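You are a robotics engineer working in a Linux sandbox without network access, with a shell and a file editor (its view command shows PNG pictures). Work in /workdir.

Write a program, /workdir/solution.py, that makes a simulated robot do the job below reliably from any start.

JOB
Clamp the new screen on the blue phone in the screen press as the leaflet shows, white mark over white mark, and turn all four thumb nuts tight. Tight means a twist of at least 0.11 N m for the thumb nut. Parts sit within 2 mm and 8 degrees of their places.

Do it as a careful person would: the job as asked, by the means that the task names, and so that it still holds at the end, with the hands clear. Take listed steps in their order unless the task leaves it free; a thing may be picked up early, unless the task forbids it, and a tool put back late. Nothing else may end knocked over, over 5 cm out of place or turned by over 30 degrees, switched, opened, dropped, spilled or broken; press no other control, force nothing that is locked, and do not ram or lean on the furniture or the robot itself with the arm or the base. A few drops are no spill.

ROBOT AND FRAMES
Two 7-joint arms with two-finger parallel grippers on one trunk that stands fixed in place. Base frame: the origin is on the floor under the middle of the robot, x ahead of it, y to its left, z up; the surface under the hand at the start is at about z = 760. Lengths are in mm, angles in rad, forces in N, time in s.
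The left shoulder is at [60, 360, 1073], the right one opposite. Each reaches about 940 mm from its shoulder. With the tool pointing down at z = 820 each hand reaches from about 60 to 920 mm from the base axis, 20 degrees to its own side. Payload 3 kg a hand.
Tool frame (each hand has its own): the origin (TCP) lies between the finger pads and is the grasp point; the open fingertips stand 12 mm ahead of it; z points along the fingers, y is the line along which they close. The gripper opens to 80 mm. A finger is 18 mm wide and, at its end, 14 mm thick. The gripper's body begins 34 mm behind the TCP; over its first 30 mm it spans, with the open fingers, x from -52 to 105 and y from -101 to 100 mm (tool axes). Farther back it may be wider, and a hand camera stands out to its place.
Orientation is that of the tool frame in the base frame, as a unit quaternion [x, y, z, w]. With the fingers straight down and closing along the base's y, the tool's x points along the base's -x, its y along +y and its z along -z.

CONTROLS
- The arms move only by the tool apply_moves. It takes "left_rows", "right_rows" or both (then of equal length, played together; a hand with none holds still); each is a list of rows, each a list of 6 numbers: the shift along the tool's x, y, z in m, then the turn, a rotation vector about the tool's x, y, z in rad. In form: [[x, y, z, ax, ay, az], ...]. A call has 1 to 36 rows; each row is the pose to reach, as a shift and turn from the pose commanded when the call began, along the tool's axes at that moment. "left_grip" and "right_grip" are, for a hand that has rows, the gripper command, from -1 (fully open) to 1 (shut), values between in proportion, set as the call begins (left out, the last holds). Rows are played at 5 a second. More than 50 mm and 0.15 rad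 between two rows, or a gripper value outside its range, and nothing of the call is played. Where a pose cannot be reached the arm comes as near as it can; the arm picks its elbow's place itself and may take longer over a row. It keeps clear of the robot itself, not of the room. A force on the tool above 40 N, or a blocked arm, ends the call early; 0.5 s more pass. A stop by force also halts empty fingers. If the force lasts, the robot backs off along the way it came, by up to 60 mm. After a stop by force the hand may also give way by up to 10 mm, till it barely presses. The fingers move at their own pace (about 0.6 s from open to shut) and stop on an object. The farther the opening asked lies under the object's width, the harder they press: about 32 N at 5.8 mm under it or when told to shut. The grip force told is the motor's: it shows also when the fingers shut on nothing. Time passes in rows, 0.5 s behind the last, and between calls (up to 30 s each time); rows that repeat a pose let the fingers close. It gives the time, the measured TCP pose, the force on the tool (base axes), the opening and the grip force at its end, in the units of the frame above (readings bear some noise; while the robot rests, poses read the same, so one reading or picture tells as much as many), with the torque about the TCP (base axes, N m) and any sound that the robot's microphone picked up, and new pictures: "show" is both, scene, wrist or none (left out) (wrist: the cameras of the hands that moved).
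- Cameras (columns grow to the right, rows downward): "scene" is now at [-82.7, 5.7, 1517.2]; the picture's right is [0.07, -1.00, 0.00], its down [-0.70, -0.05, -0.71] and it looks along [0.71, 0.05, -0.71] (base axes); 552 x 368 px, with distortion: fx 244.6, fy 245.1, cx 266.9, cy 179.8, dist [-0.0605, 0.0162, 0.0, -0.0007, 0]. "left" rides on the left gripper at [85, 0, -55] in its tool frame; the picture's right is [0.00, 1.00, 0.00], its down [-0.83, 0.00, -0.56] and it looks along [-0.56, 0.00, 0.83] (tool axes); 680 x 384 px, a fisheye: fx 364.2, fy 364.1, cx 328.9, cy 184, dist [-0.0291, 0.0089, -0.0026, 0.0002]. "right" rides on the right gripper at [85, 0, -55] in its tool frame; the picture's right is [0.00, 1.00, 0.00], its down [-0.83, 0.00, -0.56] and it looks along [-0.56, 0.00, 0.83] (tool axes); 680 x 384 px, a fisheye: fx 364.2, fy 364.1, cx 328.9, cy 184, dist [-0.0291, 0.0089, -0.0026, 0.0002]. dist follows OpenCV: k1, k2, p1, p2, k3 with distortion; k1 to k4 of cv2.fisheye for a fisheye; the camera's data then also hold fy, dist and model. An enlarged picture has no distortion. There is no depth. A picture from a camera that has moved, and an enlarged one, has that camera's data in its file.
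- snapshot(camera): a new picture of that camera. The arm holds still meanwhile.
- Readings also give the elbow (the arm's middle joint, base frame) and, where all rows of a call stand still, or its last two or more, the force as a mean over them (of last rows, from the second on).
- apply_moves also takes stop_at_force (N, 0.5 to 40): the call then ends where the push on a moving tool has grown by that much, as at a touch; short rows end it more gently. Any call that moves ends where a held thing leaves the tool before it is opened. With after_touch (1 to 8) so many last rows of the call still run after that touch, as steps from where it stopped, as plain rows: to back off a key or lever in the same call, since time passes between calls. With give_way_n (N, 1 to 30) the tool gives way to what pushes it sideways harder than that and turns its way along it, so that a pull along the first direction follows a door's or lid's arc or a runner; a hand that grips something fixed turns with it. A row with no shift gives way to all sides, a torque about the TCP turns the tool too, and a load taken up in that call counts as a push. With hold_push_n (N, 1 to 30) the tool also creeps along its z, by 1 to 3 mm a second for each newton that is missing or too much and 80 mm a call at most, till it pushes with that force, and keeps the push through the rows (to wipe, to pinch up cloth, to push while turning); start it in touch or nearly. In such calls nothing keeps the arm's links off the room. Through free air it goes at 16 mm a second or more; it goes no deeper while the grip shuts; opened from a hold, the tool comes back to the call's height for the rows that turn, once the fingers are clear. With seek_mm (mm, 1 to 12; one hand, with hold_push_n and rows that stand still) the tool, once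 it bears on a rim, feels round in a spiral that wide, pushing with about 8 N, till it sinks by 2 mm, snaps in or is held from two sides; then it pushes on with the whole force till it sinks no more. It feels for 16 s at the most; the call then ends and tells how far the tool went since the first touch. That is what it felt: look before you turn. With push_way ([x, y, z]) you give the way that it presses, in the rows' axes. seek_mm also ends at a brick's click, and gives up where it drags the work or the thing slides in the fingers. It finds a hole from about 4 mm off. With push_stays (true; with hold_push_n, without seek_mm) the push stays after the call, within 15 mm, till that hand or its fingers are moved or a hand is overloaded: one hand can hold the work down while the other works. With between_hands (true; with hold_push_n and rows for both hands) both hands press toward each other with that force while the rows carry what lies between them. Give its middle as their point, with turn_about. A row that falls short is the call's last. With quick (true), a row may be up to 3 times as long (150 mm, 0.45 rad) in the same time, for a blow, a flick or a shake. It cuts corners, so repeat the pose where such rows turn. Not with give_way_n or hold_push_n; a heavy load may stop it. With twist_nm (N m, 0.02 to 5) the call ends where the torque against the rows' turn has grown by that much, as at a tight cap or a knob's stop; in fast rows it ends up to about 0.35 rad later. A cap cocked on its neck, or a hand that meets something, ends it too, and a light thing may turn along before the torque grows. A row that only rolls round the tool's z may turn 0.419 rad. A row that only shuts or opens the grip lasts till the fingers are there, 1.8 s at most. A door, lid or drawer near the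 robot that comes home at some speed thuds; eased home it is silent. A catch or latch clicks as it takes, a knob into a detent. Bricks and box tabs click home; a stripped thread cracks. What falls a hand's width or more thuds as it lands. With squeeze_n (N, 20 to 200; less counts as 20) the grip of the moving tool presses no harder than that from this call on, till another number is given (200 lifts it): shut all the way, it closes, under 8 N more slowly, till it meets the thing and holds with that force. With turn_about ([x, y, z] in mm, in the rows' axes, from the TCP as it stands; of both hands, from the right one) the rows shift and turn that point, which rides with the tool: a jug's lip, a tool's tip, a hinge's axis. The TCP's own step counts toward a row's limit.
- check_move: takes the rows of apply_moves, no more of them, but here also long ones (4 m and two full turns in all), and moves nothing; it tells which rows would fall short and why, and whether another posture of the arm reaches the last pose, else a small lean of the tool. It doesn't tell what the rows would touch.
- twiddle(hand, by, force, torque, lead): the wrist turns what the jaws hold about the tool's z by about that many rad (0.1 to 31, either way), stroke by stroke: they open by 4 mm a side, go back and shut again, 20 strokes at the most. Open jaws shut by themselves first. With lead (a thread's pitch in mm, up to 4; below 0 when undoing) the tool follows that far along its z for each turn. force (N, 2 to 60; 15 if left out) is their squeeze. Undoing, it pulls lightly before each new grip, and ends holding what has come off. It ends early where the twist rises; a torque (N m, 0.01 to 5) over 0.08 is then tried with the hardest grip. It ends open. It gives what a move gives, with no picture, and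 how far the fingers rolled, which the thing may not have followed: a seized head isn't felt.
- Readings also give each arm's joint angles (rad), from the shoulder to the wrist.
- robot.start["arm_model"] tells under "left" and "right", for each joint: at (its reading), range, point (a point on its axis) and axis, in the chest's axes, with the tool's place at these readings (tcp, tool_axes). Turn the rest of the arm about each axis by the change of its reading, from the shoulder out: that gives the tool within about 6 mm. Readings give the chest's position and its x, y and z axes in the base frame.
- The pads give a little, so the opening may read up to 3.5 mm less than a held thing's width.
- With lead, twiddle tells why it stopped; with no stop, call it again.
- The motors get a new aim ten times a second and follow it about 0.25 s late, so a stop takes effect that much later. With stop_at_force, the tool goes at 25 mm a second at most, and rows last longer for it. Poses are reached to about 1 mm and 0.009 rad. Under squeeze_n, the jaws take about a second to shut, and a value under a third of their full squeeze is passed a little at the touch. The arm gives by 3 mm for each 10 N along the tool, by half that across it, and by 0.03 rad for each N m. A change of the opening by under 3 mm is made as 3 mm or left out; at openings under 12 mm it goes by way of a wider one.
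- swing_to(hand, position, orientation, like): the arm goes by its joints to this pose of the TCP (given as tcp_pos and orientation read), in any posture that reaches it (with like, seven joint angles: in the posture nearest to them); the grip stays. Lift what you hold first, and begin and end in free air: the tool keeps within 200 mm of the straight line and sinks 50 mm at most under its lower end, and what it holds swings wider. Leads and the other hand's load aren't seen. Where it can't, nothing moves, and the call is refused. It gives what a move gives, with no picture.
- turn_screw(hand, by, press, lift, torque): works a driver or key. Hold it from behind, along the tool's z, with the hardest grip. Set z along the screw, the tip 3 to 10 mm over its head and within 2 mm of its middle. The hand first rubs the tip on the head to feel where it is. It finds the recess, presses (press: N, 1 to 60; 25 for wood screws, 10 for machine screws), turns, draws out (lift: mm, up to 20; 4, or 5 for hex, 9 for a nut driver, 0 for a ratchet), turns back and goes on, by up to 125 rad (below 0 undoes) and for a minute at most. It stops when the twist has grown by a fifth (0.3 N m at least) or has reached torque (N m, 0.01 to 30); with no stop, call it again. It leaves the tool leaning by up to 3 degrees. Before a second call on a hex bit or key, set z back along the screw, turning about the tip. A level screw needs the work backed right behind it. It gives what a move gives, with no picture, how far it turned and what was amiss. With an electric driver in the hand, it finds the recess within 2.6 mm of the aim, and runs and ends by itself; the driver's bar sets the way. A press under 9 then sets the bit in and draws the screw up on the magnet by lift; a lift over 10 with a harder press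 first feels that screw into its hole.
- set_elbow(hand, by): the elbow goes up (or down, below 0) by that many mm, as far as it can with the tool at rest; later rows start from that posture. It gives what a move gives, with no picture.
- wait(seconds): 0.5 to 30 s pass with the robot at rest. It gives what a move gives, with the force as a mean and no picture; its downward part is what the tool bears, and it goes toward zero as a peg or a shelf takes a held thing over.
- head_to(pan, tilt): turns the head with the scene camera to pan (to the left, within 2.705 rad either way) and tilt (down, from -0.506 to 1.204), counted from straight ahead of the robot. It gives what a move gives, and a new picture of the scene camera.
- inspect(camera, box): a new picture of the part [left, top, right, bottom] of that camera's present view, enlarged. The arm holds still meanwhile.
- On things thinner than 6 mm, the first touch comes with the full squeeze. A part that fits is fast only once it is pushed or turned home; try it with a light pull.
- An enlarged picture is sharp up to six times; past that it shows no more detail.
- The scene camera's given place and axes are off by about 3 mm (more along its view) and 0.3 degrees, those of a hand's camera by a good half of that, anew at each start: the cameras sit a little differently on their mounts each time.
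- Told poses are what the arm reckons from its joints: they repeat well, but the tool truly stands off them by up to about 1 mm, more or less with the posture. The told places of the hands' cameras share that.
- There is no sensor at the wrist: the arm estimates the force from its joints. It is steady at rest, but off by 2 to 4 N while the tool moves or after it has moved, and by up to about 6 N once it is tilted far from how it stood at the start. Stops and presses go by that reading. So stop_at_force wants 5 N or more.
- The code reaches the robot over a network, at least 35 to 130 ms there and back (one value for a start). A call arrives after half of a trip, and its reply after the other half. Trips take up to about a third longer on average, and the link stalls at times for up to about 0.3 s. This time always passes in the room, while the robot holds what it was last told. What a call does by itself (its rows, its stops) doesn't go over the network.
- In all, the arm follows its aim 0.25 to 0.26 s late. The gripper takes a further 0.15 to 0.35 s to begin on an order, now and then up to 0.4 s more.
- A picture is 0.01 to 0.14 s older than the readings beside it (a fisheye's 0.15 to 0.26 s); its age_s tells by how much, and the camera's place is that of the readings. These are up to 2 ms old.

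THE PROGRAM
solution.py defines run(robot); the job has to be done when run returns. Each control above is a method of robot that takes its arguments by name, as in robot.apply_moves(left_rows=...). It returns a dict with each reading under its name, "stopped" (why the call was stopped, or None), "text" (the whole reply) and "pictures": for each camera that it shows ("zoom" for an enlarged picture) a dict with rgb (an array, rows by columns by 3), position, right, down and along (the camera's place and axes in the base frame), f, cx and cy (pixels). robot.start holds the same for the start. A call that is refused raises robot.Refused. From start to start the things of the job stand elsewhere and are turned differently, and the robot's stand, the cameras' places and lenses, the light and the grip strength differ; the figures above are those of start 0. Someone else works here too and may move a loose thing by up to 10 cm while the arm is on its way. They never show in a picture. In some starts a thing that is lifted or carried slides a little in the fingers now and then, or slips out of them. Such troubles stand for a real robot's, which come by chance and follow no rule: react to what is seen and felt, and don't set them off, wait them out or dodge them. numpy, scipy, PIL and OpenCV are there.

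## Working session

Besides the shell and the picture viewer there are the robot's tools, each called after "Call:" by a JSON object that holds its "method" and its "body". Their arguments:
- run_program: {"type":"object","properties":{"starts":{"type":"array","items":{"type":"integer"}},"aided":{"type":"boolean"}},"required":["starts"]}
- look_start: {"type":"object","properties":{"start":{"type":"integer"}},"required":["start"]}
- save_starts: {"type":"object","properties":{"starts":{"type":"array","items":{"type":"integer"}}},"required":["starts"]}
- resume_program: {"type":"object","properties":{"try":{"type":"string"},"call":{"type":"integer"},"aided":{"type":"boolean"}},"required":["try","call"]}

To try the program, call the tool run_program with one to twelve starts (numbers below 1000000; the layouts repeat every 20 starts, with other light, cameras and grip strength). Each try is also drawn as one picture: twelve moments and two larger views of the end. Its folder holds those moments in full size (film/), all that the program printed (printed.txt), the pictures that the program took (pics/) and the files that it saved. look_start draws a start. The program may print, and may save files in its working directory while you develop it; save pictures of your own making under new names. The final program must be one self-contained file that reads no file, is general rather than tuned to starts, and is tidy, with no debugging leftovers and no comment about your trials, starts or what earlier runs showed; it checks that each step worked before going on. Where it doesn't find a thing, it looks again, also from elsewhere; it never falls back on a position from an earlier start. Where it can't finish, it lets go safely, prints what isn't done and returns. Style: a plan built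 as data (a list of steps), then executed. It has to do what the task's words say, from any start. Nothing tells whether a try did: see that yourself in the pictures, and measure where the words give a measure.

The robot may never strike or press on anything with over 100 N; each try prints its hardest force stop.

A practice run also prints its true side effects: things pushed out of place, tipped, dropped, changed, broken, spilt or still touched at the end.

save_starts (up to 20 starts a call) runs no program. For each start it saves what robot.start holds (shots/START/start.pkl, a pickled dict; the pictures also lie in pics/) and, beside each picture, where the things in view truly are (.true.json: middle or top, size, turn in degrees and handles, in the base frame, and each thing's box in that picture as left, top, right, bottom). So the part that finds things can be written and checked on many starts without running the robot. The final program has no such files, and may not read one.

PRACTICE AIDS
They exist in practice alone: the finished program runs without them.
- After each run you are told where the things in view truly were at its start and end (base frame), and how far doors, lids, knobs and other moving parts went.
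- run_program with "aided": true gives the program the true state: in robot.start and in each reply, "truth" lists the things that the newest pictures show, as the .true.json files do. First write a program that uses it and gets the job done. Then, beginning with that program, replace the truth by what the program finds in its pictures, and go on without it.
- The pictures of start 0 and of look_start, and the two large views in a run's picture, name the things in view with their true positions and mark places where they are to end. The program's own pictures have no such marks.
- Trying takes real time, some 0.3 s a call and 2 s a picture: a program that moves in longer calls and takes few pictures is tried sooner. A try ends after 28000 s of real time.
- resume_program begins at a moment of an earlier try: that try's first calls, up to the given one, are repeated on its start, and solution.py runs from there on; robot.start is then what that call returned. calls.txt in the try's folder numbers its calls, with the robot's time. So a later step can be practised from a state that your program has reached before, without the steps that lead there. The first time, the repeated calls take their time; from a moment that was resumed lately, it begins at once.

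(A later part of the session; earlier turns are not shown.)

```bash
cd /workdir && ls && ls dev runs | head -150 && cat src/f_job.py
```

```text
base.py
build.py
dev
geo.py
lay.py
mont.py
pics
runs
shots
solution.py
src
start0
dev:
bad.py
cal0.py
cal1.py
cal2.py
cal3.py
collect011.py
crop.py
dbg.py
ed.py
fix.pk
fix2.pk
lib.py
lint.py
nuts.py
nuts2.py
pv.py
raw.py
s1.py
s2.py
s3.py
s5.py
src_v1
src_v2
sum.py
t1.py
t2.py
t3.py
t4.py
t5.py
t6.py
t7.py
t8.py
t9.py
tops.py
v0.py
x1.py
x2.py
x3.py
x4.py
x_bare.py
x_curve.py
x_lib.py
x_lock.py
x_noise.py
x_rub.py
x_track.py
x_twist.py

runs:
002_start1
003_start2
004_start2
005_start2
006_start2
007_start2
008_start2
009_start2
010_start2
011_start0
011_start5
011_start6
011_start7
012_start6
013_start6
014_start20
014_start21
014_start22
014_start23
014_start24
014_start25
014_start26
014_start27
014_start28
014_start29
015_start20
015_start22
015_start27
016_start22
017_start22
017_start27
018_start22
019_start22
020_start22
021_start22
022_start22
023_start22
023_start27
024_start30
024_start31
024_start32
024_start33
024_start34
024_start35
024_start36
024_start37
024_start38
024_start39
025_start27
026_start32
026_start39
026_start40
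026_start41
026_start42
026_start43
026_start44
026_start45
026_start46
026_start47
026_start48
026_start49
027_start39
028_start39
029_start39
030_start39
031_start42
032_start42
033_start20
033_start21
033_start22
033_start23
033_start24
033_start25
033_start26
033_start27
033_start28
033_start29
034_start22
034_start24
034_start28


# ---------------------------------------------------------------------------------------- the job

Load = namedtuple("Load", "hand part grip")
TRAVEL_Z = 890
PARK = (380, 440, 1050)
SCAN_Z = 1010
PLAY = 0.6
PITCH = 1.0
TORQUE = 0.145
TURNING_YAW = {"left": -0.8, "right": 0.0}
NUT_SET = PRESS.STUD_TOP - 4
PRESS_STAYS = (1, 1, 0.5, 0.003, 0.003, 0.01)


def raised(stance, z):
    return np.array([*stance[:2], max(stance[2], z), *stance[3:]])


class Job:
    """The steps of the plan, and what they share."""

    def __init__(self, robot):
        self.robot = robot
        self.hands = {side: Hand(robot, side) for side in ("left", "right")}
        self.out = set(self.hands.values())
        self.scene = self.load = self.missing = None

    # ------------------------------------------------------------------------------------ moving

    def route(self, hand, goal):
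        """The stances that lead to a goal above everything and around the leaflet."""
        if self.scene is None:
            return [goal]
        up, over = (raised(stance, TRAVEL_Z + 70 * norm(stance[4:])) for stance in (hand.aim, goal))
        safe_x = self.scene.leaflet[0, 3] - 90
        around = [np.array([min(stance[0], safe_x), *stance[1:]]) for stance in (up, over)]
        routes = [[up, over, goal], [up, *around, over, goal]]
        if self.load is None and norm(goal[:3] - hand.aim[:3]) < 120:
            routes.insert(0, [goal])
        boxes = self.scene.obstacles() + self.scene.supports()

        def clearance(stances):
            return min(room(tool_at(stance), hand.opening, boxes) for stance in between([hand.aim, *stances], 20, 0.2))

        best = max(routes, key=lambda stances: min(clearance(stances), 5))
        return [stance for stance, last in zip(best, [hand.aim, *best]) if norm(stance - last) > 0] or [goal]

    def handiest(self, place):
        return min(self.hands.values(), key=lambda hand: hand.strain(hand.upright(place)) + (hand not in self.out))

    def travel(self, hand, tool, opening=None):
        self.park(self.out - {hand})
        self.out.add(hand)
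        hand.go(*self.route(hand, hand.stance_for(tool)), opening=opening)

    def park(self, hands):
        for hand in sorted(hands, key=lambda hand: hand.side):
            hand.go(*self.route(hand, np.array([PARK[0], hand.sign * PARK[1], PARK[2], 0, 0, 0])))
            self.out.discard(hand)

    def step_back(self, hand, opening=None):
        """Open the fingers, if asked, and draw them straight back."""
        if opening is not None:
            hand.grip(opening)
        hand.go(stance_of(backed(tool_at(hand.aim), STAND_OFF), hand.aim[3]))

    # ------------------------------------------------------------------------------------ looking

    def survey(self):
        """Find the board, the press, the leaflet and the loose parts with the head camera."""
        self.park(self.out)
        lens = self.robot.head_to(pan=0, tilt=0.9)["pictures"]["scene"]
        views = []
        for x, y in product((370, 690), (-360, 30, 420)):
            corners = carry(inv(camera_of(lens)), grid((x - 165, x + 165), (y - 200, y + 200), BOARD_Z))
            picture = self.robot.inspect(camera="scene", box=zoom_box(lens, corners))["pictures"]["zoom"]
            views.append(View(picture["rgb"], camera_of(picture), picture["f"], (picture["cx"], picture["cy"])))
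        bench = (220, -560), (900, 620), BOARD_Z + 4
        seen = find_board(from_above(views, *bench))
        if seen.support < 0.4:
            raise Setback("the board is not to be seen")
        board = self.scene.board if self.scene else level(seen.place, TABLE_Z)
        for view in views:
            view.camera = board @ inv(seen.place) @ view.camera
        top = from_above(views, *bench)
        press = find_press(top, board)
        if self.scene is None:
            if press.support < 0.5:
                raise Setback("the press is not to be seen")
            self.scene = Scene(board, find_leaflet(top, board).place, level(press.place, BOARD_Z))
        elif press.support > 0.5 and norm((press.place - self.scene.press)[:2, 3]) > 5:
            self.scene.press = level(press.place, self.scene.press[2, 3])
        self.scene.renew(find_things(top, self.scene))
        dbg("survey", round(seen.support, 2), round(press.support, 2), [t.part.name[-5:] for t in self.scene.loose])  # DBG

    def calibrate(self, side):
        """Learn how a hand's camera sits by looking at the press from three sides."""
        hand, scene = self.hands[side], self.scene
        first = not any(other.calibrated for other in self.hands.values())
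        tools, views, places = [], [], []
        hand.camera_error = np.zeros(6)
        for turn in (0, 1.57, 3.0):
            above = pose(scene.press[:3, 3] + 140 * Z, -hand.sign * turn * Z) @ pose(-12 * X) @ DOWN
            self.travel(hand, above, opening=0)
            view = hand.look(Box(scene.press, (-62, -94, PRESS.DECK), (62, 94, PRESS.STUD_TOP - 15)))
            guesses = [scene.press @ pose(z * Z, angle * Z) for z in (-8, 0, 8) for angle in (-0.02, 0, 0.02)]
            fit = locate(view, PRESS, guesses, [21 * X, 21 * Y], 1.5, (5, 5, 8, 0.01, 0.01, 0.03))
            if fit.support < 0.55:
                raise Setback(f"the {side} camera does not see the press")
            tools, views, places = tools + [hand.tool], views + [view], places + [fit.place]

        seen_z = np.mean([place[2, 3] for place in places])
        z = seen_z if first and abs(seen_z - scene.press[2, 3]) > 5 else scene.press[2, 3]
        terms = np.vstack([np.c_[-tool[:3, :3], X, Y] for tool in tools])
        rough = np.linalg.lstsq(terms, np.concatenate([place[:3, 3] - z * Z for place in places]), rcond=None)[0]

        def unpack(x):
            press = pose((*rough[3:], z), heading(places[0]) * Z) @ pose((*x[6:8], 0), x[8:])
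            return x[:6] + (*rough[:3], 0, 0, 0), press

        def model(x):
            error, press = unpack(x)
            return press, [hand.camera(tool, view.camera[:3, :3], error) for tool, view in zip(tools, views)]

        x, support = align(views, PRESS, model, (3, 3, 3, 0.005, 0.005, 0.005, 3, 3, 0.002, 0.002, 0.02), 1.5)
        if support < 0.55:
            raise Setback(f"the {side} camera's views of the press do not agree")
        hand.camera_error, press = unpack(x)
        dbg("calibrate", side, round(support, 2), hand.camera_error[:3], hand.camera_error[3:] * 1000, show(press))  # DBG
        if first:
            scene.shift(pose((press - scene.press)[:3, 3]))
        scene.press, hand.calibrated = level(press, z), True

    def press_in(self, view, *blockers):
        """The place of the press, which is loose, in a picture that shows it."""
        view = view.behind(*self.scene.stack(), *blockers)
        fit = locate(view, PRESS, [self.scene.press], [4 * X, 4 * Y], 1, PRESS_STAYS)
        if fit.support < 0.55:
            guesses = [self.scene.press @ pose(turn=angle * Z) for angle in np.linspace(-0.15, 0.15, 15)]
            fit = locate(view, PRESS, guesses, [20 * X, 20 * Y], 1.3, PRESS_STAYS)
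        dbg("  press", round(fit.support, 2), show(fit.place), pic=(view, [(PRESS, fit.place)]))  # DBG
        if fit.support < 0.45:
            raise Setback("the press is not where it was")
        return fit.place

    def follow_press(self, hand, *blockers):
        """Take a picture of the press and note where it is now. Returns the picture and the fitted place."""
        view = hand.look(Box(self.scene.press, (-56, -88, PRESS.DECK), (56, 88, PRESS.STUD_TOP)))
        press = self.press_in(view, *blockers)
        self.scene.press = level(press, self.scene.press[2, 3])
        return view, press

    def looks_aside(self, hand, thing, tool):
        """Pictures of a thing from either side of the tool's pose, the easier side first."""
        scene = self.scene
        above = pose((*thing.place[:2, 3], max(TRAVEL_Z, thing.place[2, 3] + 90)), hand.stance_for(tool)[3] * Z) @ DOWN

        def effort(at):
            return hand.strain(at) + crowding(scene, at, 80) + at[0, 3] / 1000

        sides = sorted((above @ pose(y * Y) for y in (-55, 55)), key=effort)
        for aside in sides[:1 + int(effort(sides[1]) < np.inf)]:
            self.travel(hand, aside, opening=min(80, thing.part.size[1] + 10))
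            yield hand.look(thing.box(35), [] if scene.in_press(thing) else [PRESS.box(scene.press)])

    def scan(self, part, point):
        """Look around a point with a hand camera for more parts of a kind. Returns whether any were found."""
        scene = self.scene
        above = pose((max(point[0] - 55, 360), point[1], SCAN_Z))
        region = Box(pose((*point[:2], BOARD_Z)), (-120, -140, 0), (180, 140, 40))
        hand, views = self.handiest(above), []
        for y in (-50, 50):
            self.travel(hand, above @ pose(y * Y) @ DOWN, opening=80)
            views.append(hand.look(region, [LEAFLET.box(scene.leaflet)]))
        listed = len(scene.loose)
        for fit in find_fallen(views, part, region):
            dbg("scan", part.name, round(fit.support, 2), show(fit.place), scene.is_new(views, part, fit), pic=fit.support > 0.5 and (views[1], [(part, fit.place)]))  # DBG
            if scene.is_new(views, part, fit):
                scene.loose.append(Thing(part, fit.place))
        return len(scene.loose) > listed

    def seek(self, part):
        """Look for a part of which none is listed: from the head, then with a hand all along the bench."""
        self.survey()
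        points = [self.scene.press[:3, 3], *carry(self.scene.board, grid([-30], (-110, 110, -330, 330), 0))]
        if not self.scene.spare(part) and not any(self.scan(part, point) for point in points):
            raise Setback(f"no {part.name} is to be found")

    # ------------------------------------------------------------------------------------ taking

    def choose(self, part, seat):
        """A loose part of this kind, a hand for it, and a grasp."""

        def effort(pair):
            thing, hand = pair
            tool = hand.upright(thing.place)
            return (hand.strain(tool) + norm(hand.from_shoulder(tool)) / 200 + (hand not in self.out) +
                    (0 if seat is None else hand.strain(hand.upright(seat))) +
                    20 * thing.failures.total() + 10 * thing.failures[hand] - 100 * self.scene.in_press(thing))

        for thing, hand in sorted(product(self.scene.spare(part), self.hands.values()), key=effort):
            for grasp in grasps(self.scene, hand, thing, seat)[:1]:
                return thing, hand, grasp
        return None

    def measure(self, hand, thing, tool):
        """A first look at a thing, from beside the tool's pose. Its close neighbours are measured too."""
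        part, scene = thing.part, self.scene
        guesses = postures(part, level(thing.place, thing.place[2, 3]), (-6, 0, 6)) + [thing.place]
        if part.symmetry == 1:
            guesses += [guess @ pose(turn=np.pi * Z) for guess in guesses]
        for view in self.looks_aside(hand, thing, tool):
            fit = locate(view, part, guesses, [14 * X, 14 * Y], 1.3, LYING_ANYHOW)
            dbg("look1", part.name, hand.side, round(fit.support, 2), show(fit.place), pic=(view, [(part, fit.place)]))  # DBG
            if fit.support > 0.65:
                break
        else:
            self.miss(thing)
        thing.place = fit.place
        for other in scene.loose:
            if other is not thing and thing.box().distance(other.box().skin(10)).min() < 30:
                fit = locate(view, other.part, postures(other.part, other.place, (0,)), [6 * X, 6 * Y], 1.3, LYING_FLAT)
                other.place = fit.place if fit.support > 0.8 else other.place
        return view

    def miss(self, thing):
        self.scene.loose.remove(thing)
        self.missing = thing
        raise Setback(f"the {thing.part.name} is not where it was")

    def reachable_grasp(self, hand, thing, seat):
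        for grasp in grasps(self.scene, hand, thing, seat):
            way = self.route(hand, hand.stance_for(backed(grasp.tool, STAND_OFF)))
            if hand.can_follow(way + [hand.stance_for(grasp.tool)]):
                return grasp
        return None

    def take(self, thing, hand, grasp, seat):
        """Measure a thing in two looks, grasp it and lift it, unless the looks leave no way to grasp it."""
        part, scene = thing.part, self.scene
        thing.failures[hand] += 1
        first_view = self.measure(hand, thing, grasp.tool)
        if not (grasp := self.reachable_grasp(hand, thing, seat)):
            return
        self.travel(hand, backed(grasp.tool, STAND_OFF), opening=grasp.opening)
        view = hand.look(thing.box(12))
        fit = refine([first_view, view], part, thing.place, LYING_ANYHOW, 3)
        dbg("look2", round(fit.support, 2), show(fit.place), pic=(view, [(part, fit.place)]))  # DBG
        if fit.support < 0.6:
            self.miss(thing)
        thing.place = fit.place
        if not (grasp := self.reachable_grasp(hand, thing, seat)):
            return
        self.travel(hand, backed(grasp.tool, STAND_OFF - 10), opening=grasp.opening)
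        dbg("grasp", hand.stance_for(grasp.tool), grasp.opening, "hold", stance_of(inv(thing.place) @ grasp.tool, 0),  # DBG
            "room", round(room(grasp.tool, grasp.opening, scene.obstacles(thing)), 1))  # DBG
        if hand.feel_to(hand.stance_for(grasp.tool)) > 1.5:
            self.step_back(hand)
            raise Setback(f"the fingers met something on the way to the {part.name}")
        hand.grip(0)
        if not hand.has(part):
            self.step_back(hand, grasp.opening)
            raise Setback(f"the fingers missed the {part.name}")
        grip = inv(hand.tool) @ thing.place
        self.load = Load(hand, part, pose(-carry(grip, (part.height + part.collar) / 2 * Z)[1] * Y) @ grip)
        scene.loose.remove(thing)
        if thing.place[2, 3] > scene.board[2, 3] + 11 and slope(thing.place) < 0.03 and not scene.in_press(thing):
            scene.risers.append(Box(thing.place, (*5 - part.size[:2] / 2, -8), (*part.size[:2] / 2 - 5, 0)))
        dbg("gripped", hand.opening, hand.force)  # DBG
        self.step_back(hand)

    def drag(self, hand, thing, place):
        """Slide a thing to a place close by, with the fingertips pressing lightly on its top."""
        top = hand.upright(thing.place @ pose((thing.part.height - thing.part.sunk) * Z))

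        def effort(tool):
            return hand.strain(tool) + crowding(self.scene, tool, 4, thing)

        tool = min((top @ pose(turn=angle * Z) for angle in (0, 0.5, -0.5, 1, -1, 1.5)), key=effort)
        if effort(tool) == np.inf:
            raise Setback(f"the fingers find no room at the {thing.part.name}")
        self.travel(hand, backed(tool, 25), opening=4)
        hand.grip(4)
        hand.feel_to(hand.stance_for(backed(tool, 2)))
        pressing = backed(tool, -2.5)
        hand.go(hand.stance_for(pressing), step=1)
        hand.go(hand.stance_for(pose((*(place - thing.place)[:2, 3], 0)) @ pressing), step=2)
        hand.rest()
        dbg("dragged", (place - thing.place)[:2, 3], hand.force)  # DBG
        thing.place = place
        self.step_back(hand)

    def make_room(self, part):
        """Drag a part that is too hemmed in to be grasped a little way into the open."""
        thing = min(self.scene.spare(part), key=lambda thing: thing.failures.total())
        hand = self.handiest(thing.place)
        thing.failures[hand] += 1
        self.measure(hand, thing, hand.upright(thing.place))
        if not grasps(self.scene, hand, thing, None):
            self.drag(hand, thing, roomier(self.scene, thing))

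    def fetch(self, part, seat):
        """Get a part into a hand that reaches the seat, by way of the other hand if need be."""
        for _ in range(6):
            if self.load:
                break
            if not self.scene.spare(part):
                self.seek(part)
            elif choice := self.choose(part, seat):
                self.take(*choice, seat)
            elif choice := self.choose(part, None):
                self.take(*choice, None)
                if self.load:
                    self.put_aside(self.hands.values())
            else:
                self.make_room(part)
        if not self.load:
            raise Setback(f"no {part.name} can be grasped")

    # ------------------------------------------------------------------------------------ laying

    def best_pose(self, seat):
        """Of the equal ways to seat the load, the one that suits the arm best."""
        hand, part, grip = self.load

        def effort(place):
            tool = pose(8 * Z) @ place @ inv(grip)
            turn = abs(hand.stance_for(tool)[3] - hand.aim[3])
            return hand.strain(tool) + min(crowding(self.scene, tool, hand.opening + 8), 50) + 0.3 * turn

        return min(alike(part, seat), key=effort)

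    def see_load(self):
        """Measure how the load sits in the fingers. Returns whether it was seen."""
        hand, part, grip = self.load
        view = hand.look(part.box(hand.tool @ grip, 8))
        place = hand.tool @ grip
        kept = locate(view, part, [place], [5 * hand.tool[:3, 0]], 0.7, (1.5, 1.5, 0.4, 0.03, 0.015, 0.15))
        spans = [12 * hand.tool[:3, 0], 6 * hand.tool[:3, 2]]
        square = hand.tool @ frame(grip[:3, 3], (DOWN @ level(DOWN @ grip, 0))[:3, :3])
        tips = [pose(turn=angle * (inv(base) @ hand.tool)[:3, 1]) for base in (place, square)
                for angle in np.linspace(-0.3, 0.3, 11)]
        slid = locate(view, part, [base @ tip for base, tip in zip([place] * 11 + [square] * 11, tips)], spans, 1, LYING_ANYHOW)
        fit = slid if slid.support > kept.support + 0.08 else kept
        dbg("  load", round(kept.support, 2), delta(inv(place) @ kept.place), "|", round(slid.support, 2), delta(inv(place) @ slid.place), pic=(view, [(part, fit.place)]))  # DBG
        if not hand.has(part):
            raise Setback(f"the {part.name} has slipped out of the fingers")
        if fit.support > 0.45:
            self.load = Load(hand, part, inv(hand.tool) @ fit.place)
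        return fit.support > 0.45

    def lowest(self, tool, hand):
        """The tool's pose, raised as far as the fingertips need to stay clear of what lies below."""
        for rise in np.arange(-0.3, 9, 0.4):
            if min(room(pose(rise * Z) @ tool, hand.opening + spare, self.scene.supports()) for spare in (2, 9)) > 0.3:
                break
        return pose(rise * Z) @ tool

    def let_go(self):
        hand, part, grip = self.load
        thing, self.load = Thing(part, hand.tool @ grip), None
        self.scene.loose.append(thing)
        self.step_back(hand, part.size[1] + 8)
        return thing

    def put_aside(self, hands):
        """Leave the load on a free spot of the board."""
        hand, part, grip = self.load
        tool = self.best_pose(free_spot(self.scene, hands, part)) @ inv(grip)
        self.travel(hand, pose(STAND_OFF * Z) @ tool)
        hand.feel_to(hand.stance_for(self.lowest(tool, hand)), slow=15)
        self.let_go()

    def set_in(self, seat):
        """Bring the load over its seat in the press, line it up by sight, lower it and let go."""
        hand, part, scene = self.load.hand, self.load.part, self.scene
        seat = inv(scene.press) @ self.best_pose(scene.press @ seat)
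        guide = PRESS.STUD_TOP + 4 if part in (BAR, WASHER, NUT) else PRESS.PIN_TOP

        def tool_for(press, height):
            place = press @ pose((height - seat[2, 3]) * Z) @ seat
            return place @ inv(self.load.grip)

        self.travel(hand, tool_for(scene.press, PRESS.STUD_TOP + 10))
        if guide < PRESS.STUD_TOP and hand.feel_to(hand.stance_for(tool_for(scene.press, guide + 6)), slow=1):
            self.step_back(hand)
            raise Setback(f"the {part.name} met something above the press")
        for _ in range(5):
            if not self.see_load():
                break
            held = hand.tool @ self.load.grip
            _, press = self.follow_press(hand, part.box(held))
            if not part.symmetry:
                seat = seat @ pose(turn=heading(inv(press @ seat) @ held) * Z)
            hover = hand.stance_for(tool_for(press, guide + 6))
            change = hover - hand.aim
            hand.go(hover, step=10)
            dbg("  hover", change[:3], change[3:] * 1000)  # DBG
            if norm(change[:3]) < 3 and norm(change[3:]) < 0.04:
                goal = hand.stance_for(self.lowest(tool_for(press, seat[2, 3] + (part is SCREEN)), hand))
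                short = hand.feel_to(goal, slow=12)
                dbg("  down", round(short, 1), (hand.stance - goal)[:3], hand.force)  # DBG
                if part is SCREEN and not short:
                    hand.settle(goal)
                    dbg("  settled", (hand.stance - goal)[:4], hand.force)  # DBG
                if short < 2.5:
                    return self.let_go()
                hand.go(hover)
        self.put_aside([hand])
        raise Setback(f"the {part.name} does not go into its seat")

    def check(self, hand, thing, seat):
        """Measure a thing that was just let go, from a second place too if it seems amiss."""
        part, scene = thing.part, self.scene
        views = [hand.look(part.box(scene.press @ seat, 22))]
        near = min(alike(part, scene.press @ seat), key=lambda place: abs(heading(inv(place) @ thing.place)))
        guess = near if part.symmetry else level(thing.place, near[2, 3])
        fit = locate(views[0], part, [guess], [2 * X, 2 * Y], 0.7, (1.5, 1.5, 1, 0.02, 0.015, 0.1))
        if part in (PHONE, SCREEN):
            scene.press = level(self.press_in(views[0], part.box(fit.place)), scene.press[2, 3])
        sideways, height = misfit(part, fit.place, scene.press @ seat)
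        dbg("check", round(fit.support, 2), delta(inv(scene.press @ seat) @ fit.place), round(height, 2), pic=(views[0], [(part, fit.place)]))  # DBG
        dbg("      ", truth(self, part.name.split()[-1], near=scene.press))  # DBG
        if fit.support < 0.55 or sideways > 1.5 or height > 3:
            views.append(next(self.looks_aside(hand, thing, hand.tool)))
            fit = refine(views, part, fit.place, LYING_ANYHOW, 2)
            dbg("check2", round(fit.support, 2), delta(inv(scene.press @ seat) @ fit.place), pic=(views[1], [(part, fit.place)]))  # DBG
        if fit.support < 0.5:
            self.miss(thing)
        thing.place = fit.place

    def lay(self, part, x, y, z, angle=0.0):
        """Put a part into the press at this place in the press's frame. Only the screen has no guides."""
        scene = self.scene
        seat = level(scene.laid[-1].place, z) if part is SCREEN else pose((x, y, z), angle * Z)
        for _ in range(5):
            place = scene.press @ seat
            thing = next((thing for thing in scene.spare(part) if max(misfit(part, thing.place, place)) < 3.5), None)
            if thing is None:
                self.fetch(part, place)
                self.check(self.load.hand, self.set_in(seat), seat)
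            elif part is SCREEN and misfit(part, thing.place, place)[0] > 1.6:
                hand = self.handiest(place)
                self.drag(hand, thing, place)
                self.check(hand, thing, seat)
            else:
                play = np.clip((thing.place - place)[:2, 3], -PLAY, PLAY)
                scene.loose.remove(thing)
                scene.laid.append(Thing(part, inv(scene.press) @ pose((*play, 0)) @ place))
                return
        raise Setback(f"the {part.name} does not sit well")

    # ------------------------------------------------------------------------------------ screwing

    def nut_on(self, stud):
        return min((thing for thing in self.scene.laid if thing.part is NUT),
                   key=lambda thing: norm(thing.place[:2, 3] - stud))

    def reach_nut(self, stud):
        """Measure how high the nut stands on a stud, and bring the open fingers around it."""
        scene, nut = self.scene, self.nut_on(stud)
        hand = self.handiest(scene.press @ nut.place)
        yaw = pose(turn=TURNING_YAW[hand.side] * Z)[:3, :3]
        above = frame(carry(scene.press @ nut.place, (STAND_OFF + 20) * Z), yaw) @ DOWN
        self.travel(hand, above, opening=NUT.size[1] + 9)
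        view, press = self.follow_press(hand)
        guesses = [press @ pose((*stud, nut.place[2, 3]), k * np.pi / 18 * Z) for k in range(3)]
        fit = locate(view, NUT, guesses, [6 * Z], 0.7, (0.4, 0.4, 2, 0.02, 0.02, 0.2))
        dbg("nut", stud, round(fit.support, 2), delta(inv(press) @ fit.place), round(nut.turns, 2), pic=(view, [(NUT, fit.place)]))  # DBG
        if fit.support < 0.55:
            raise Setback("a thumb nut is not to be seen on its stud")
        nut.place = pose((*stud, (inv(press) @ fit.place)[2, 3]))
        goal = hand.stance_for(frame(carry(press @ nut.place, (NUT.collar + 3 + TIP) * Z), yaw) @ DOWN)
        hand.go(raised(goal, goal[2] + 20))
        if hand.feel_to(goal) > 1.5:
            self.step_back(hand)
            raise Setback("the fingers met something at a thumb nut")
        hand.grip(NUT.size[1] + 9, squeeze=200)
        return hand

    def run_down(self, stud, turns):
        """Turn the nut on a stud till it has made so many turns in all. Returns whether it got tight first."""
        nut = self.nut_on(stud)
        hand, stopped = self.reach_nut(stud), None
        while not stopped and (angle := 2 * np.pi * (turns - nut.turns)) > 0.5:
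            reply = self.robot.twiddle(hand=hand.side, by=angle, force=15, torque=TORQUE, lead=PITCH)
            hand.take_over(reply)
            dbg("twiddle", round(angle, 1), reply["fingers rolled"], reply["strokes"], reply["stopped"], hand.stance, reply["clock"])  # DBG
            stopped = reply["stopped"]
            nut.turns += max(float(reply["fingers rolled"]), 0.1) / (2 * np.pi)
        self.step_back(hand)
        if stopped and "torque" not in stopped:
            raise Setback(f"a thumb nut could not be turned: {stopped}")
        return bool(stopped)

    def stands_tight(self, stud):
        """Give a nut up to one more turn. Returns whether it took the torque almost at once."""
        nut = self.nut_on(stud)
        before = nut.turns
        return self.run_down(stud, before + 1) and nut.turns - before < 0.2

    def tighten(self, studs, washer_top):
        """Go round the nuts, till none gives any more; each must then stand on its washer."""
        if not any(all([self.stands_tight(stud) for stud in studs]) for _ in range(8)):
            raise Setback("the thumb nuts do not get tight")
        if any(self.nut_on(stud).place[2, 3] > washer_top + 2.5 for stud in studs):
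            raise Setback("a thumb nut has jammed above its washer")

    # ------------------------------------------------------------------------------------ mishaps

    def recover(self):
        """Take stock after a setback: look for what has gone missing, or else survey the bench anew."""
        if self.load:
            hand, part, grip = self.load
            hand.grip(0)
            if not hand.has(part):
                self.load, self.missing = None, Thing(part, hand.tool @ grip)
        missing, self.missing = self.missing, None
        if not (missing and self.scan(missing.part, missing.place[:3, 3])):
            self.survey()

    def finish(self):
        """Put down whatever is held and draw both hands back."""
        if self.load and self.load.hand.has(self.load.part):
            self.put_aside([self.load.hand])
        self.park(self.out)
```

```bash
cd /workdir && cat src/g_plan.py src/d_hand.py dev/x_lib.py dev/x_rub.py
```

```text
# ---------------------------------------------------------------------------------------- the plan

Step = namedtuple("Step", "name action arguments")
ATTEMPTS = 5
LENGTHWISE = np.pi / 2
BED_Z = PRESS.DECK
PHONE_Z = BED_Z + BED_PAD.height
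SCREEN_Z = PHONE_Z + PHONE.height
CUSHION_Z = SCREEN_Z + SCREEN.height - 0.5
PLATE_Z = CUSHION_Z + CUSHION.height
BAR_Z = PLATE_Z + PLATE.height
WASHER_Z = BAR_Z + BAR.height
NUT_Z = WASHER_Z + WASHER.height
CROSSWISE = {"far left": (43, 40), "near right": (-43, -40), "far right": (43, -40), "near left": (-43, 40)}

PLAN = [
    Step("survey the bench", Job.survey, ()),
    Step("calibrate the right camera", Job.calibrate, ("right",)),
    Step("calibrate the left camera", Job.calibrate, ("left",)),
    Step("lay the bed pad", Job.lay, (BED_PAD, 0, 0, BED_Z, LENGTHWISE)),
    Step("lay the phone", Job.lay, (PHONE, 0, 0, PHONE_Z, LENGTHWISE)),
    Step("lay the screen, mark over mark", Job.lay, (SCREEN, 0, 0, SCREEN_Z, LENGTHWISE)),
    Step("lay the cushion pad", Job.lay, (CUSHION, 0, 0, CUSHION_Z, LENGTHWISE)),
    Step("lay the press plate", Job.lay, (PLATE, 0, 0, PLATE_Z, LENGTHWISE)),
    Step("lay the right bar", Job.lay, (BAR, 0, -40, BAR_Z)),
    Step("lay the left bar", Job.lay, (BAR, 0, 40, BAR_Z)),
    *(Step(f"lay the {name} washer", Job.lay, (WASHER, *stud, WASHER_Z)) for name, stud in CROSSWISE.items()),
    *(Step(f"set the {name} nut on its stud", Job.lay, (NUT, *stud, NUT_SET)) for name, stud in CROSSWISE.items()),
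    *(Step(f"run the {name} nut down to {turns} turns", Job.run_down, (stud, turns))
      for turns in (3, 4.5) for name, stud in CROSSWISE.items()),
    Step("tighten the nuts crosswise", Job.tighten, (list(CROSSWISE.values()), NUT_Z)),
]


def attempt(job, action, *arguments):
    """Do one thing. Returns whether it worked."""
    try:
        action(job, *arguments)
    except (Setback, job.robot.Refused) as setback:
        print(f"Setback: {setback}.")
        return False
    return True


def run(robot):
    robot = Spy(robot)  # DBG
    job = Job(robot)
    job = resumed(robot) or job  # DBG
    for number, step in enumerate(PLAN):
        if number < FIRST: continue  # DBG
        dbg("==", number, step.name, save_state(job, number))  # DBG
        if not any((k == 0 or attempt(job, Job.recover)) and attempt(job, step.action, *step.arguments)
                   for k in range(ATTEMPTS)):
            print(f"Not done: {step.name}, and the {len(PLAN) - number - 1} steps after it.")
            break
    else:
        print("The screen is clamped and all four nuts are tight.")
    attempt(job, Job.finish)


# ---------------------------------------------------------------------------------------- hands

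DOWN = np.diag([-1.0, 1.0, -1.0, 1.0])
TIP = 12
SQUEEZE = 20
GUARD = 6


def tool_at(stance):
    """A stance is x, y, z, the unwrapped yaw, and the lean about the base's x and y."""
    return pose(stance[:3], (*stance[4:], 0)) @ pose(turn=stance[3] * Z) @ DOWN


def stance_of(tool, near_yaw):
    axis = np.cross(-Z, tool[:3, 2])
    lean = axis / np.sinc(np.arcsin(min(norm(axis), 1)) / np.pi)
    yaw = heading(pose(turn=-lean) @ tool @ DOWN)
    return np.array([*tool[:3, 3], near_yaw + wrap(yaw - near_yaw), *lean[:2]])


def between(stances, step, turn):
    """The stances after the first, with as many put between them as the step and the turn ask for."""
    path = []
    for start, end in zip(stances, stances[1:]):
        change = end - start
        count = max(1, int(np.ceil(max(norm(change[:3]) / step, (abs(change[3]) + norm(change[4:])) / turn))))
        path += [start + change * (k + 1) / count for k in range(count)]
    return path


def finger_boxes(tool, opening):
    sections = ((9, 15, -6, TIP), (10, 21, -16, -6), (10, 27, -45, -16))
    return [Box(tool @ pose(turn=turn * Z), (-x, opening / 2, low), (x, opening / 2 + thick, high))
            for turn in (0, np.pi) for x, thick, low, high in sections]


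@lru_cache(maxsize=None)
def hand_skin(opening):
    """Points all over the fingers, the gripper's body, its camera and the wrist, in the tool's frame."""
    body = (((-22, -90, -40), (22, 90, -33)), ((-22, -98, -45), (22, 98, -40)), ((-22, -102, -105), (22, 102, -45)),
            ((-52, -15, -82), (-22, 15, -45)), ((22, -14, -85), (108, 14, -47)))
    return np.vstack([box.skin(4) for box in finger_boxes(pose(), opening)] +
                     [Box(pose(), low, high).skin(12) for low, high in body] +
                     [Box(pose(), (-50, -50, -260), (50, 50, -105)).skin(35)])


def room(tool, opening, boxes):
    """How far the hand keeps from the nearest of the boxes."""
    points = carry(tool, hand_skin(round(opening)))
    low, high = points.min(0) - 12, points.max(0) + 12
    near = [box for box in boxes if (box.low < high).all() and (box.high > low).all()]
    inside = [points[((points > box.low - 12) & (points < box.high + 12)).all(1)] for box in near]
    return min([12.0] + [box.distance(some).min() for box, some in zip(near, inside) if len(some)])


def camera_of(picture):
    return frame(picture["position"], np.c_[picture["right"], picture["down"], picture["along"]])


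def zoom_box(lens, points):
    """The box of a camera's picture that holds these points, which are given in the camera's frame."""
    off_axis = np.maximum(norm(points[:, :2], axis=1), 1e-9)
    if lens.get("model") == "fisheye":
        radius, terms = np.minimum(np.arctan2(off_axis, points[:, 2]), 1.3), lens["dist"]
    else:
        radius, terms = off_axis / points[:, 2], lens["dist"][:2]
    radius = radius * np.polyval([*terms[::-1], 1], radius ** 2)
    at = lens["f"] * points[:, :2] * (radius / off_axis)[:, None] + (lens["cx"], lens["cy"])
    size = np.array(lens["rgb"].shape[1::-1])
    low, high = np.clip(at.min(0), 0, size - 20), np.clip(at.max(0), 20, size)
    return [int(v) for v in (*low, *np.maximum(high, low + 20))]


class Hand:
    """One arm with its gripper and its camera."""

    def __init__(self, robot, side):
        self.robot, self.side, self.sign = robot, side, 1 if side == "left" else -1
        self.read(robot.start)
        self.aim = self.stance
        self.lens = robot.start["pictures"][side]
        self.mount = inv(self.tool) @ camera_of(self.lens)
        self.camera_error = np.zeros(6)
        self.calibrated = False
        self.steady = False

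    def read(self, reply):
        axes = Rotation.from_quat(reply[f"{self.side}_orientation"]).as_matrix()
        self.tool = frame(reply[f"{self.side}_tcp_pos"], axes)
        self.opening = reply[f"{self.side}_gripper_width"]
        self.force = np.array(reply[f"{self.side}_wrist_force"])
        self.stance = stance_of(self.tool, self.bearing(self.tool) + self.sign * reply[f"{self.side}_joint angles"][6])

    def take_over(self, reply):
        """Go on from wherever a call has left the tool."""
        self.read(reply)
        self.aim, self.steady = self.stance, False

    def has(self, part):
        return -4 < self.opening - part.size[1] < 2

    def from_shoulder(self, tool):
        return carry(tool, -210 * Z)[:2] - (60, 360 * self.sign)

    def bearing(self, tool):
        return np.arctan2(*self.from_shoulder(tool)[::-1])

    def easy_yaw(self, tool):
        """The yaw that puts the wrist in the middle of its range."""
        return self.bearing(tool) - self.sign * np.pi / 4

    def stance_for(self, tool):
        return stance_of(tool, self.easy_yaw(tool))

    def upright(self, place):
        """The easiest pose of the tool over a place."""
        tool = pose(place[:3, 3] + TIP * Z) @ DOWN
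        return frame(tool[:3, 3], (pose(turn=self.easy_yaw(tool) * Z) @ DOWN)[:3, :3])

    def strain(self, tool):
        """Zero for a pose that is easy to reach, growing toward the arm's limits."""
        reach, roll = norm(self.from_shoulder(tool)), abs(self.stance_for(tool)[3] - self.easy_yaw(tool))
        if not 270 < reach < 830 or roll > 2.8:
            return np.inf
        return max(0, reach - 740) / 15 + max(0, 360 - reach) / 15 + 10 * max(0, roll - 2.2)

    def rows(self, start, stances):
        steps = [inv(tool_at(start)) @ tool_at(stance) for stance in stances]
        return [[float(v) for v in (*step[:3, 3] / 1000, *turn_of(step))] for step in steps]

    def can_follow(self, stances):
        path = between([self.aim, *stances], 400, 1.2)
        reply = self.robot.check_move(**{f"{self.side}_rows": self.rows(self.aim, path)})
        return "fall short" not in reply["text"]

    def move(self, stances, step=40, opening=None, **options):
        """Go through the stances. Returns why the move was stopped, or None."""
        if opening is not None:
            options[f"{self.side}_grip"] = float(np.clip(1 - opening / 40, -1, 1))
        path = between([self.aim, *stances], step, 0.14)
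        while path:
            count = sum(1 for _ in takewhile(lambda stance: abs(stance[3] - self.aim[3]) < 2.9, path[:36]))
            reply = self.robot.apply_moves(**{f"{self.side}_rows": self.rows(self.aim, path[:count])}, **options)
            self.take_over(reply)
            goal, path = path[count - 1], path[count:]
            if reply["stopped"] or "out of reach" in reply["text"]:
                return reply["stopped"] or "the pose is out of reach"
            self.aim = goal
        return None

    def go(self, *stances, **options):
        stopped = self.move(stances, **options)
        if stopped:
            raise Setback(f"the {self.side} arm was stopped: {stopped}")

    def feel_to(self, stance, slow=8):
        """Go straight to a stance under the force guard, the last mm slowly. Returns how far it fell short."""
        length = norm(stance[:3] - self.aim[:3])
        early = between([self.aim, stance + (self.aim - stance) * slow / length], 5, 0.1) if length > slow else []
        late = between([(early or [self.aim])[-1], stance], 2, 0.1)
        stopped = self.move(early + late, stop_at_force=GUARD)
        return norm(self.stance[:3] - stance[:3]) if stopped else 0.0

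    def rest(self):
        """Let the arm come to rest, and bring the reckoned aim toward what it then reads."""
        if not self.steady:
            self.read(self.robot.wait(seconds=0.5))
            self.aim = self.aim + 0.2 * (self.stance - self.aim)
            self.steady = True

    def settle(self, stance):
        """Nudge the tool sideways till it reads as asked."""
        for _ in range(8):
            self.rest()
            miss = stance - self.stance
            if norm(miss[:2]) + 60 * abs(miss[3]) < 0.4:
                break
            self.go(self.aim + miss * (0.6, 0.6, 0, 0.6, 0, 0))

    def grip(self, opening, squeeze=SQUEEZE):
        """Open or shut the fingers and wait till they stand."""
        self.move([self.aim] * 2, opening=opening, squeeze_n=squeeze)
        for _ in range(4):
            before, self.steady = self.opening, False
            self.rest()
            if abs(self.opening - before) < 0.6:
                break

    def camera(self, tool, told_axes, error):
        """The true pose of the camera whose axes were told, given the error of its mount."""
        turn = tool[:3, :3] @ pose(turn=error[3:])[:3, :3] @ tool[:3, :3].T
        return frame(carry(tool, self.mount[:3, 3] + error[:3]), turn @ told_axes)

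    def look(self, box, blockers=()):
        """An enlarged picture of a box."""
        self.rest()
        corners = carry(inv(self.tool @ self.mount), box.corners())
        picture = self.robot.inspect(camera=self.side, box=zoom_box(self.lens, corners))["pictures"]["zoom"]
        camera = self.camera(self.tool, camera_of(picture)[:3, :3], self.camera_error)
        blockers = finger_boxes(self.tool, self.opening) + list(blockers)
        return View(picture["rgb"], camera, picture["f"], (picture["cx"], picture["cy"]), blockers)
def nuts_true(job, tag):
    r = job.robot.snapshot(camera="scene")
    T = [t for t in r.get("truth", []) if "nut" in t["name"]]
    out = []
    for stud in CROSSWISE.values():
        at = carry(job.scene.press, (*stud, 0))[:2]
        t = [t for t in T if norm(np.subtract(t["centre"][:2], at)) < 15]
        out.append(f'{t[0]["centre"][2] - 773:.1f}/{t[0]["yaw"]:.0f}' if t else "-")
    p = [t for t in r.get("truth", []) if t["name"].endswith("screen press")]
    dbg(tag.ljust(34), *[o.ljust(11) for o in out], p and (p[0]["centre"], p[0]["yaw"]), r.get("clock"))
def begin(robot):
    robot = Spy(robot)
    job = load_state(robot, f"/workdir/runs/{RESUME}/state26.pk")
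    for h in job.hands.values(): h.take_over(robot.start)
    job.out = set()
    for n in job.scene.laid:
        if n.part is NUT: n.place[2, 3] = 60
    return robot, job
def slide(job, hand, at, shift, push):
    top = hand.upright(pose(at))
    def effort(tool):
        return hand.strain(tool) + crowding(job.scene, tool, 4, job.scene.loose[-1])
    tool = min((top @ pose(turn=angle * Z) for angle in (0, 0.5, -0.5, 1, -1, 1.5)), key=effort)
    job.travel(hand, backed(tool, 25), opening=4)
    hand.grip(4)
    hand.feel_to(hand.stance_for(backed(tool, 2)))
    start = hand.aim
    s = hand.move([start] * 5 + [start + (*shift, 0, 0, 0, 0)] * 3, step=0.7, hold_push_n=push)
    dbg("slid", shift, s, (hand.stance - start)[:3], hand.force)
    hand.aim = hand.stance
    job.step_back(hand)

def run(robot):
    robot = Spy(robot)
    job = Job(robot)
    for step in PLAN[:5]:
        any((k == 0 or attempt(job, Job.recover)) and attempt(job, step.action, *step.arguments) for k in range(ATTEMPTS))
    scene = job.scene
    dbg("==", save_state(job, 26))
    seat = level(scene.laid[-1].place, SCREEN_Z)
    job.fetch(SCREEN, scene.press @ seat)
    hand = job.load.hand
    thing = job.set_in(pose((1.0, 1.3, 0)) @ seat)
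    home = hand.tool.copy()
    def status(k):
        job.travel(hand, home, opening=70)
        view = hand.look(SCREEN.box(scene.press @ seat, 8))
        dbg("truth", k, truth(job, "screen", "phone"), pic=(view, [(SCREEN, scene.press @ seat), (PRESS, scene.press)]))
    status(0)
    for k, (at, shift, push) in enumerate([((-8, -20), (-6, -6), 8), ((-8, -20), (-6, -6), 16), ((0, -10), (0, -10), 5), ((-5, 0), (-10, 0), 5)]):
        slide(job, hand, carry(scene.press, (*at, SCREEN_Z + 3)), shift, push)
        status(k + 1)
```

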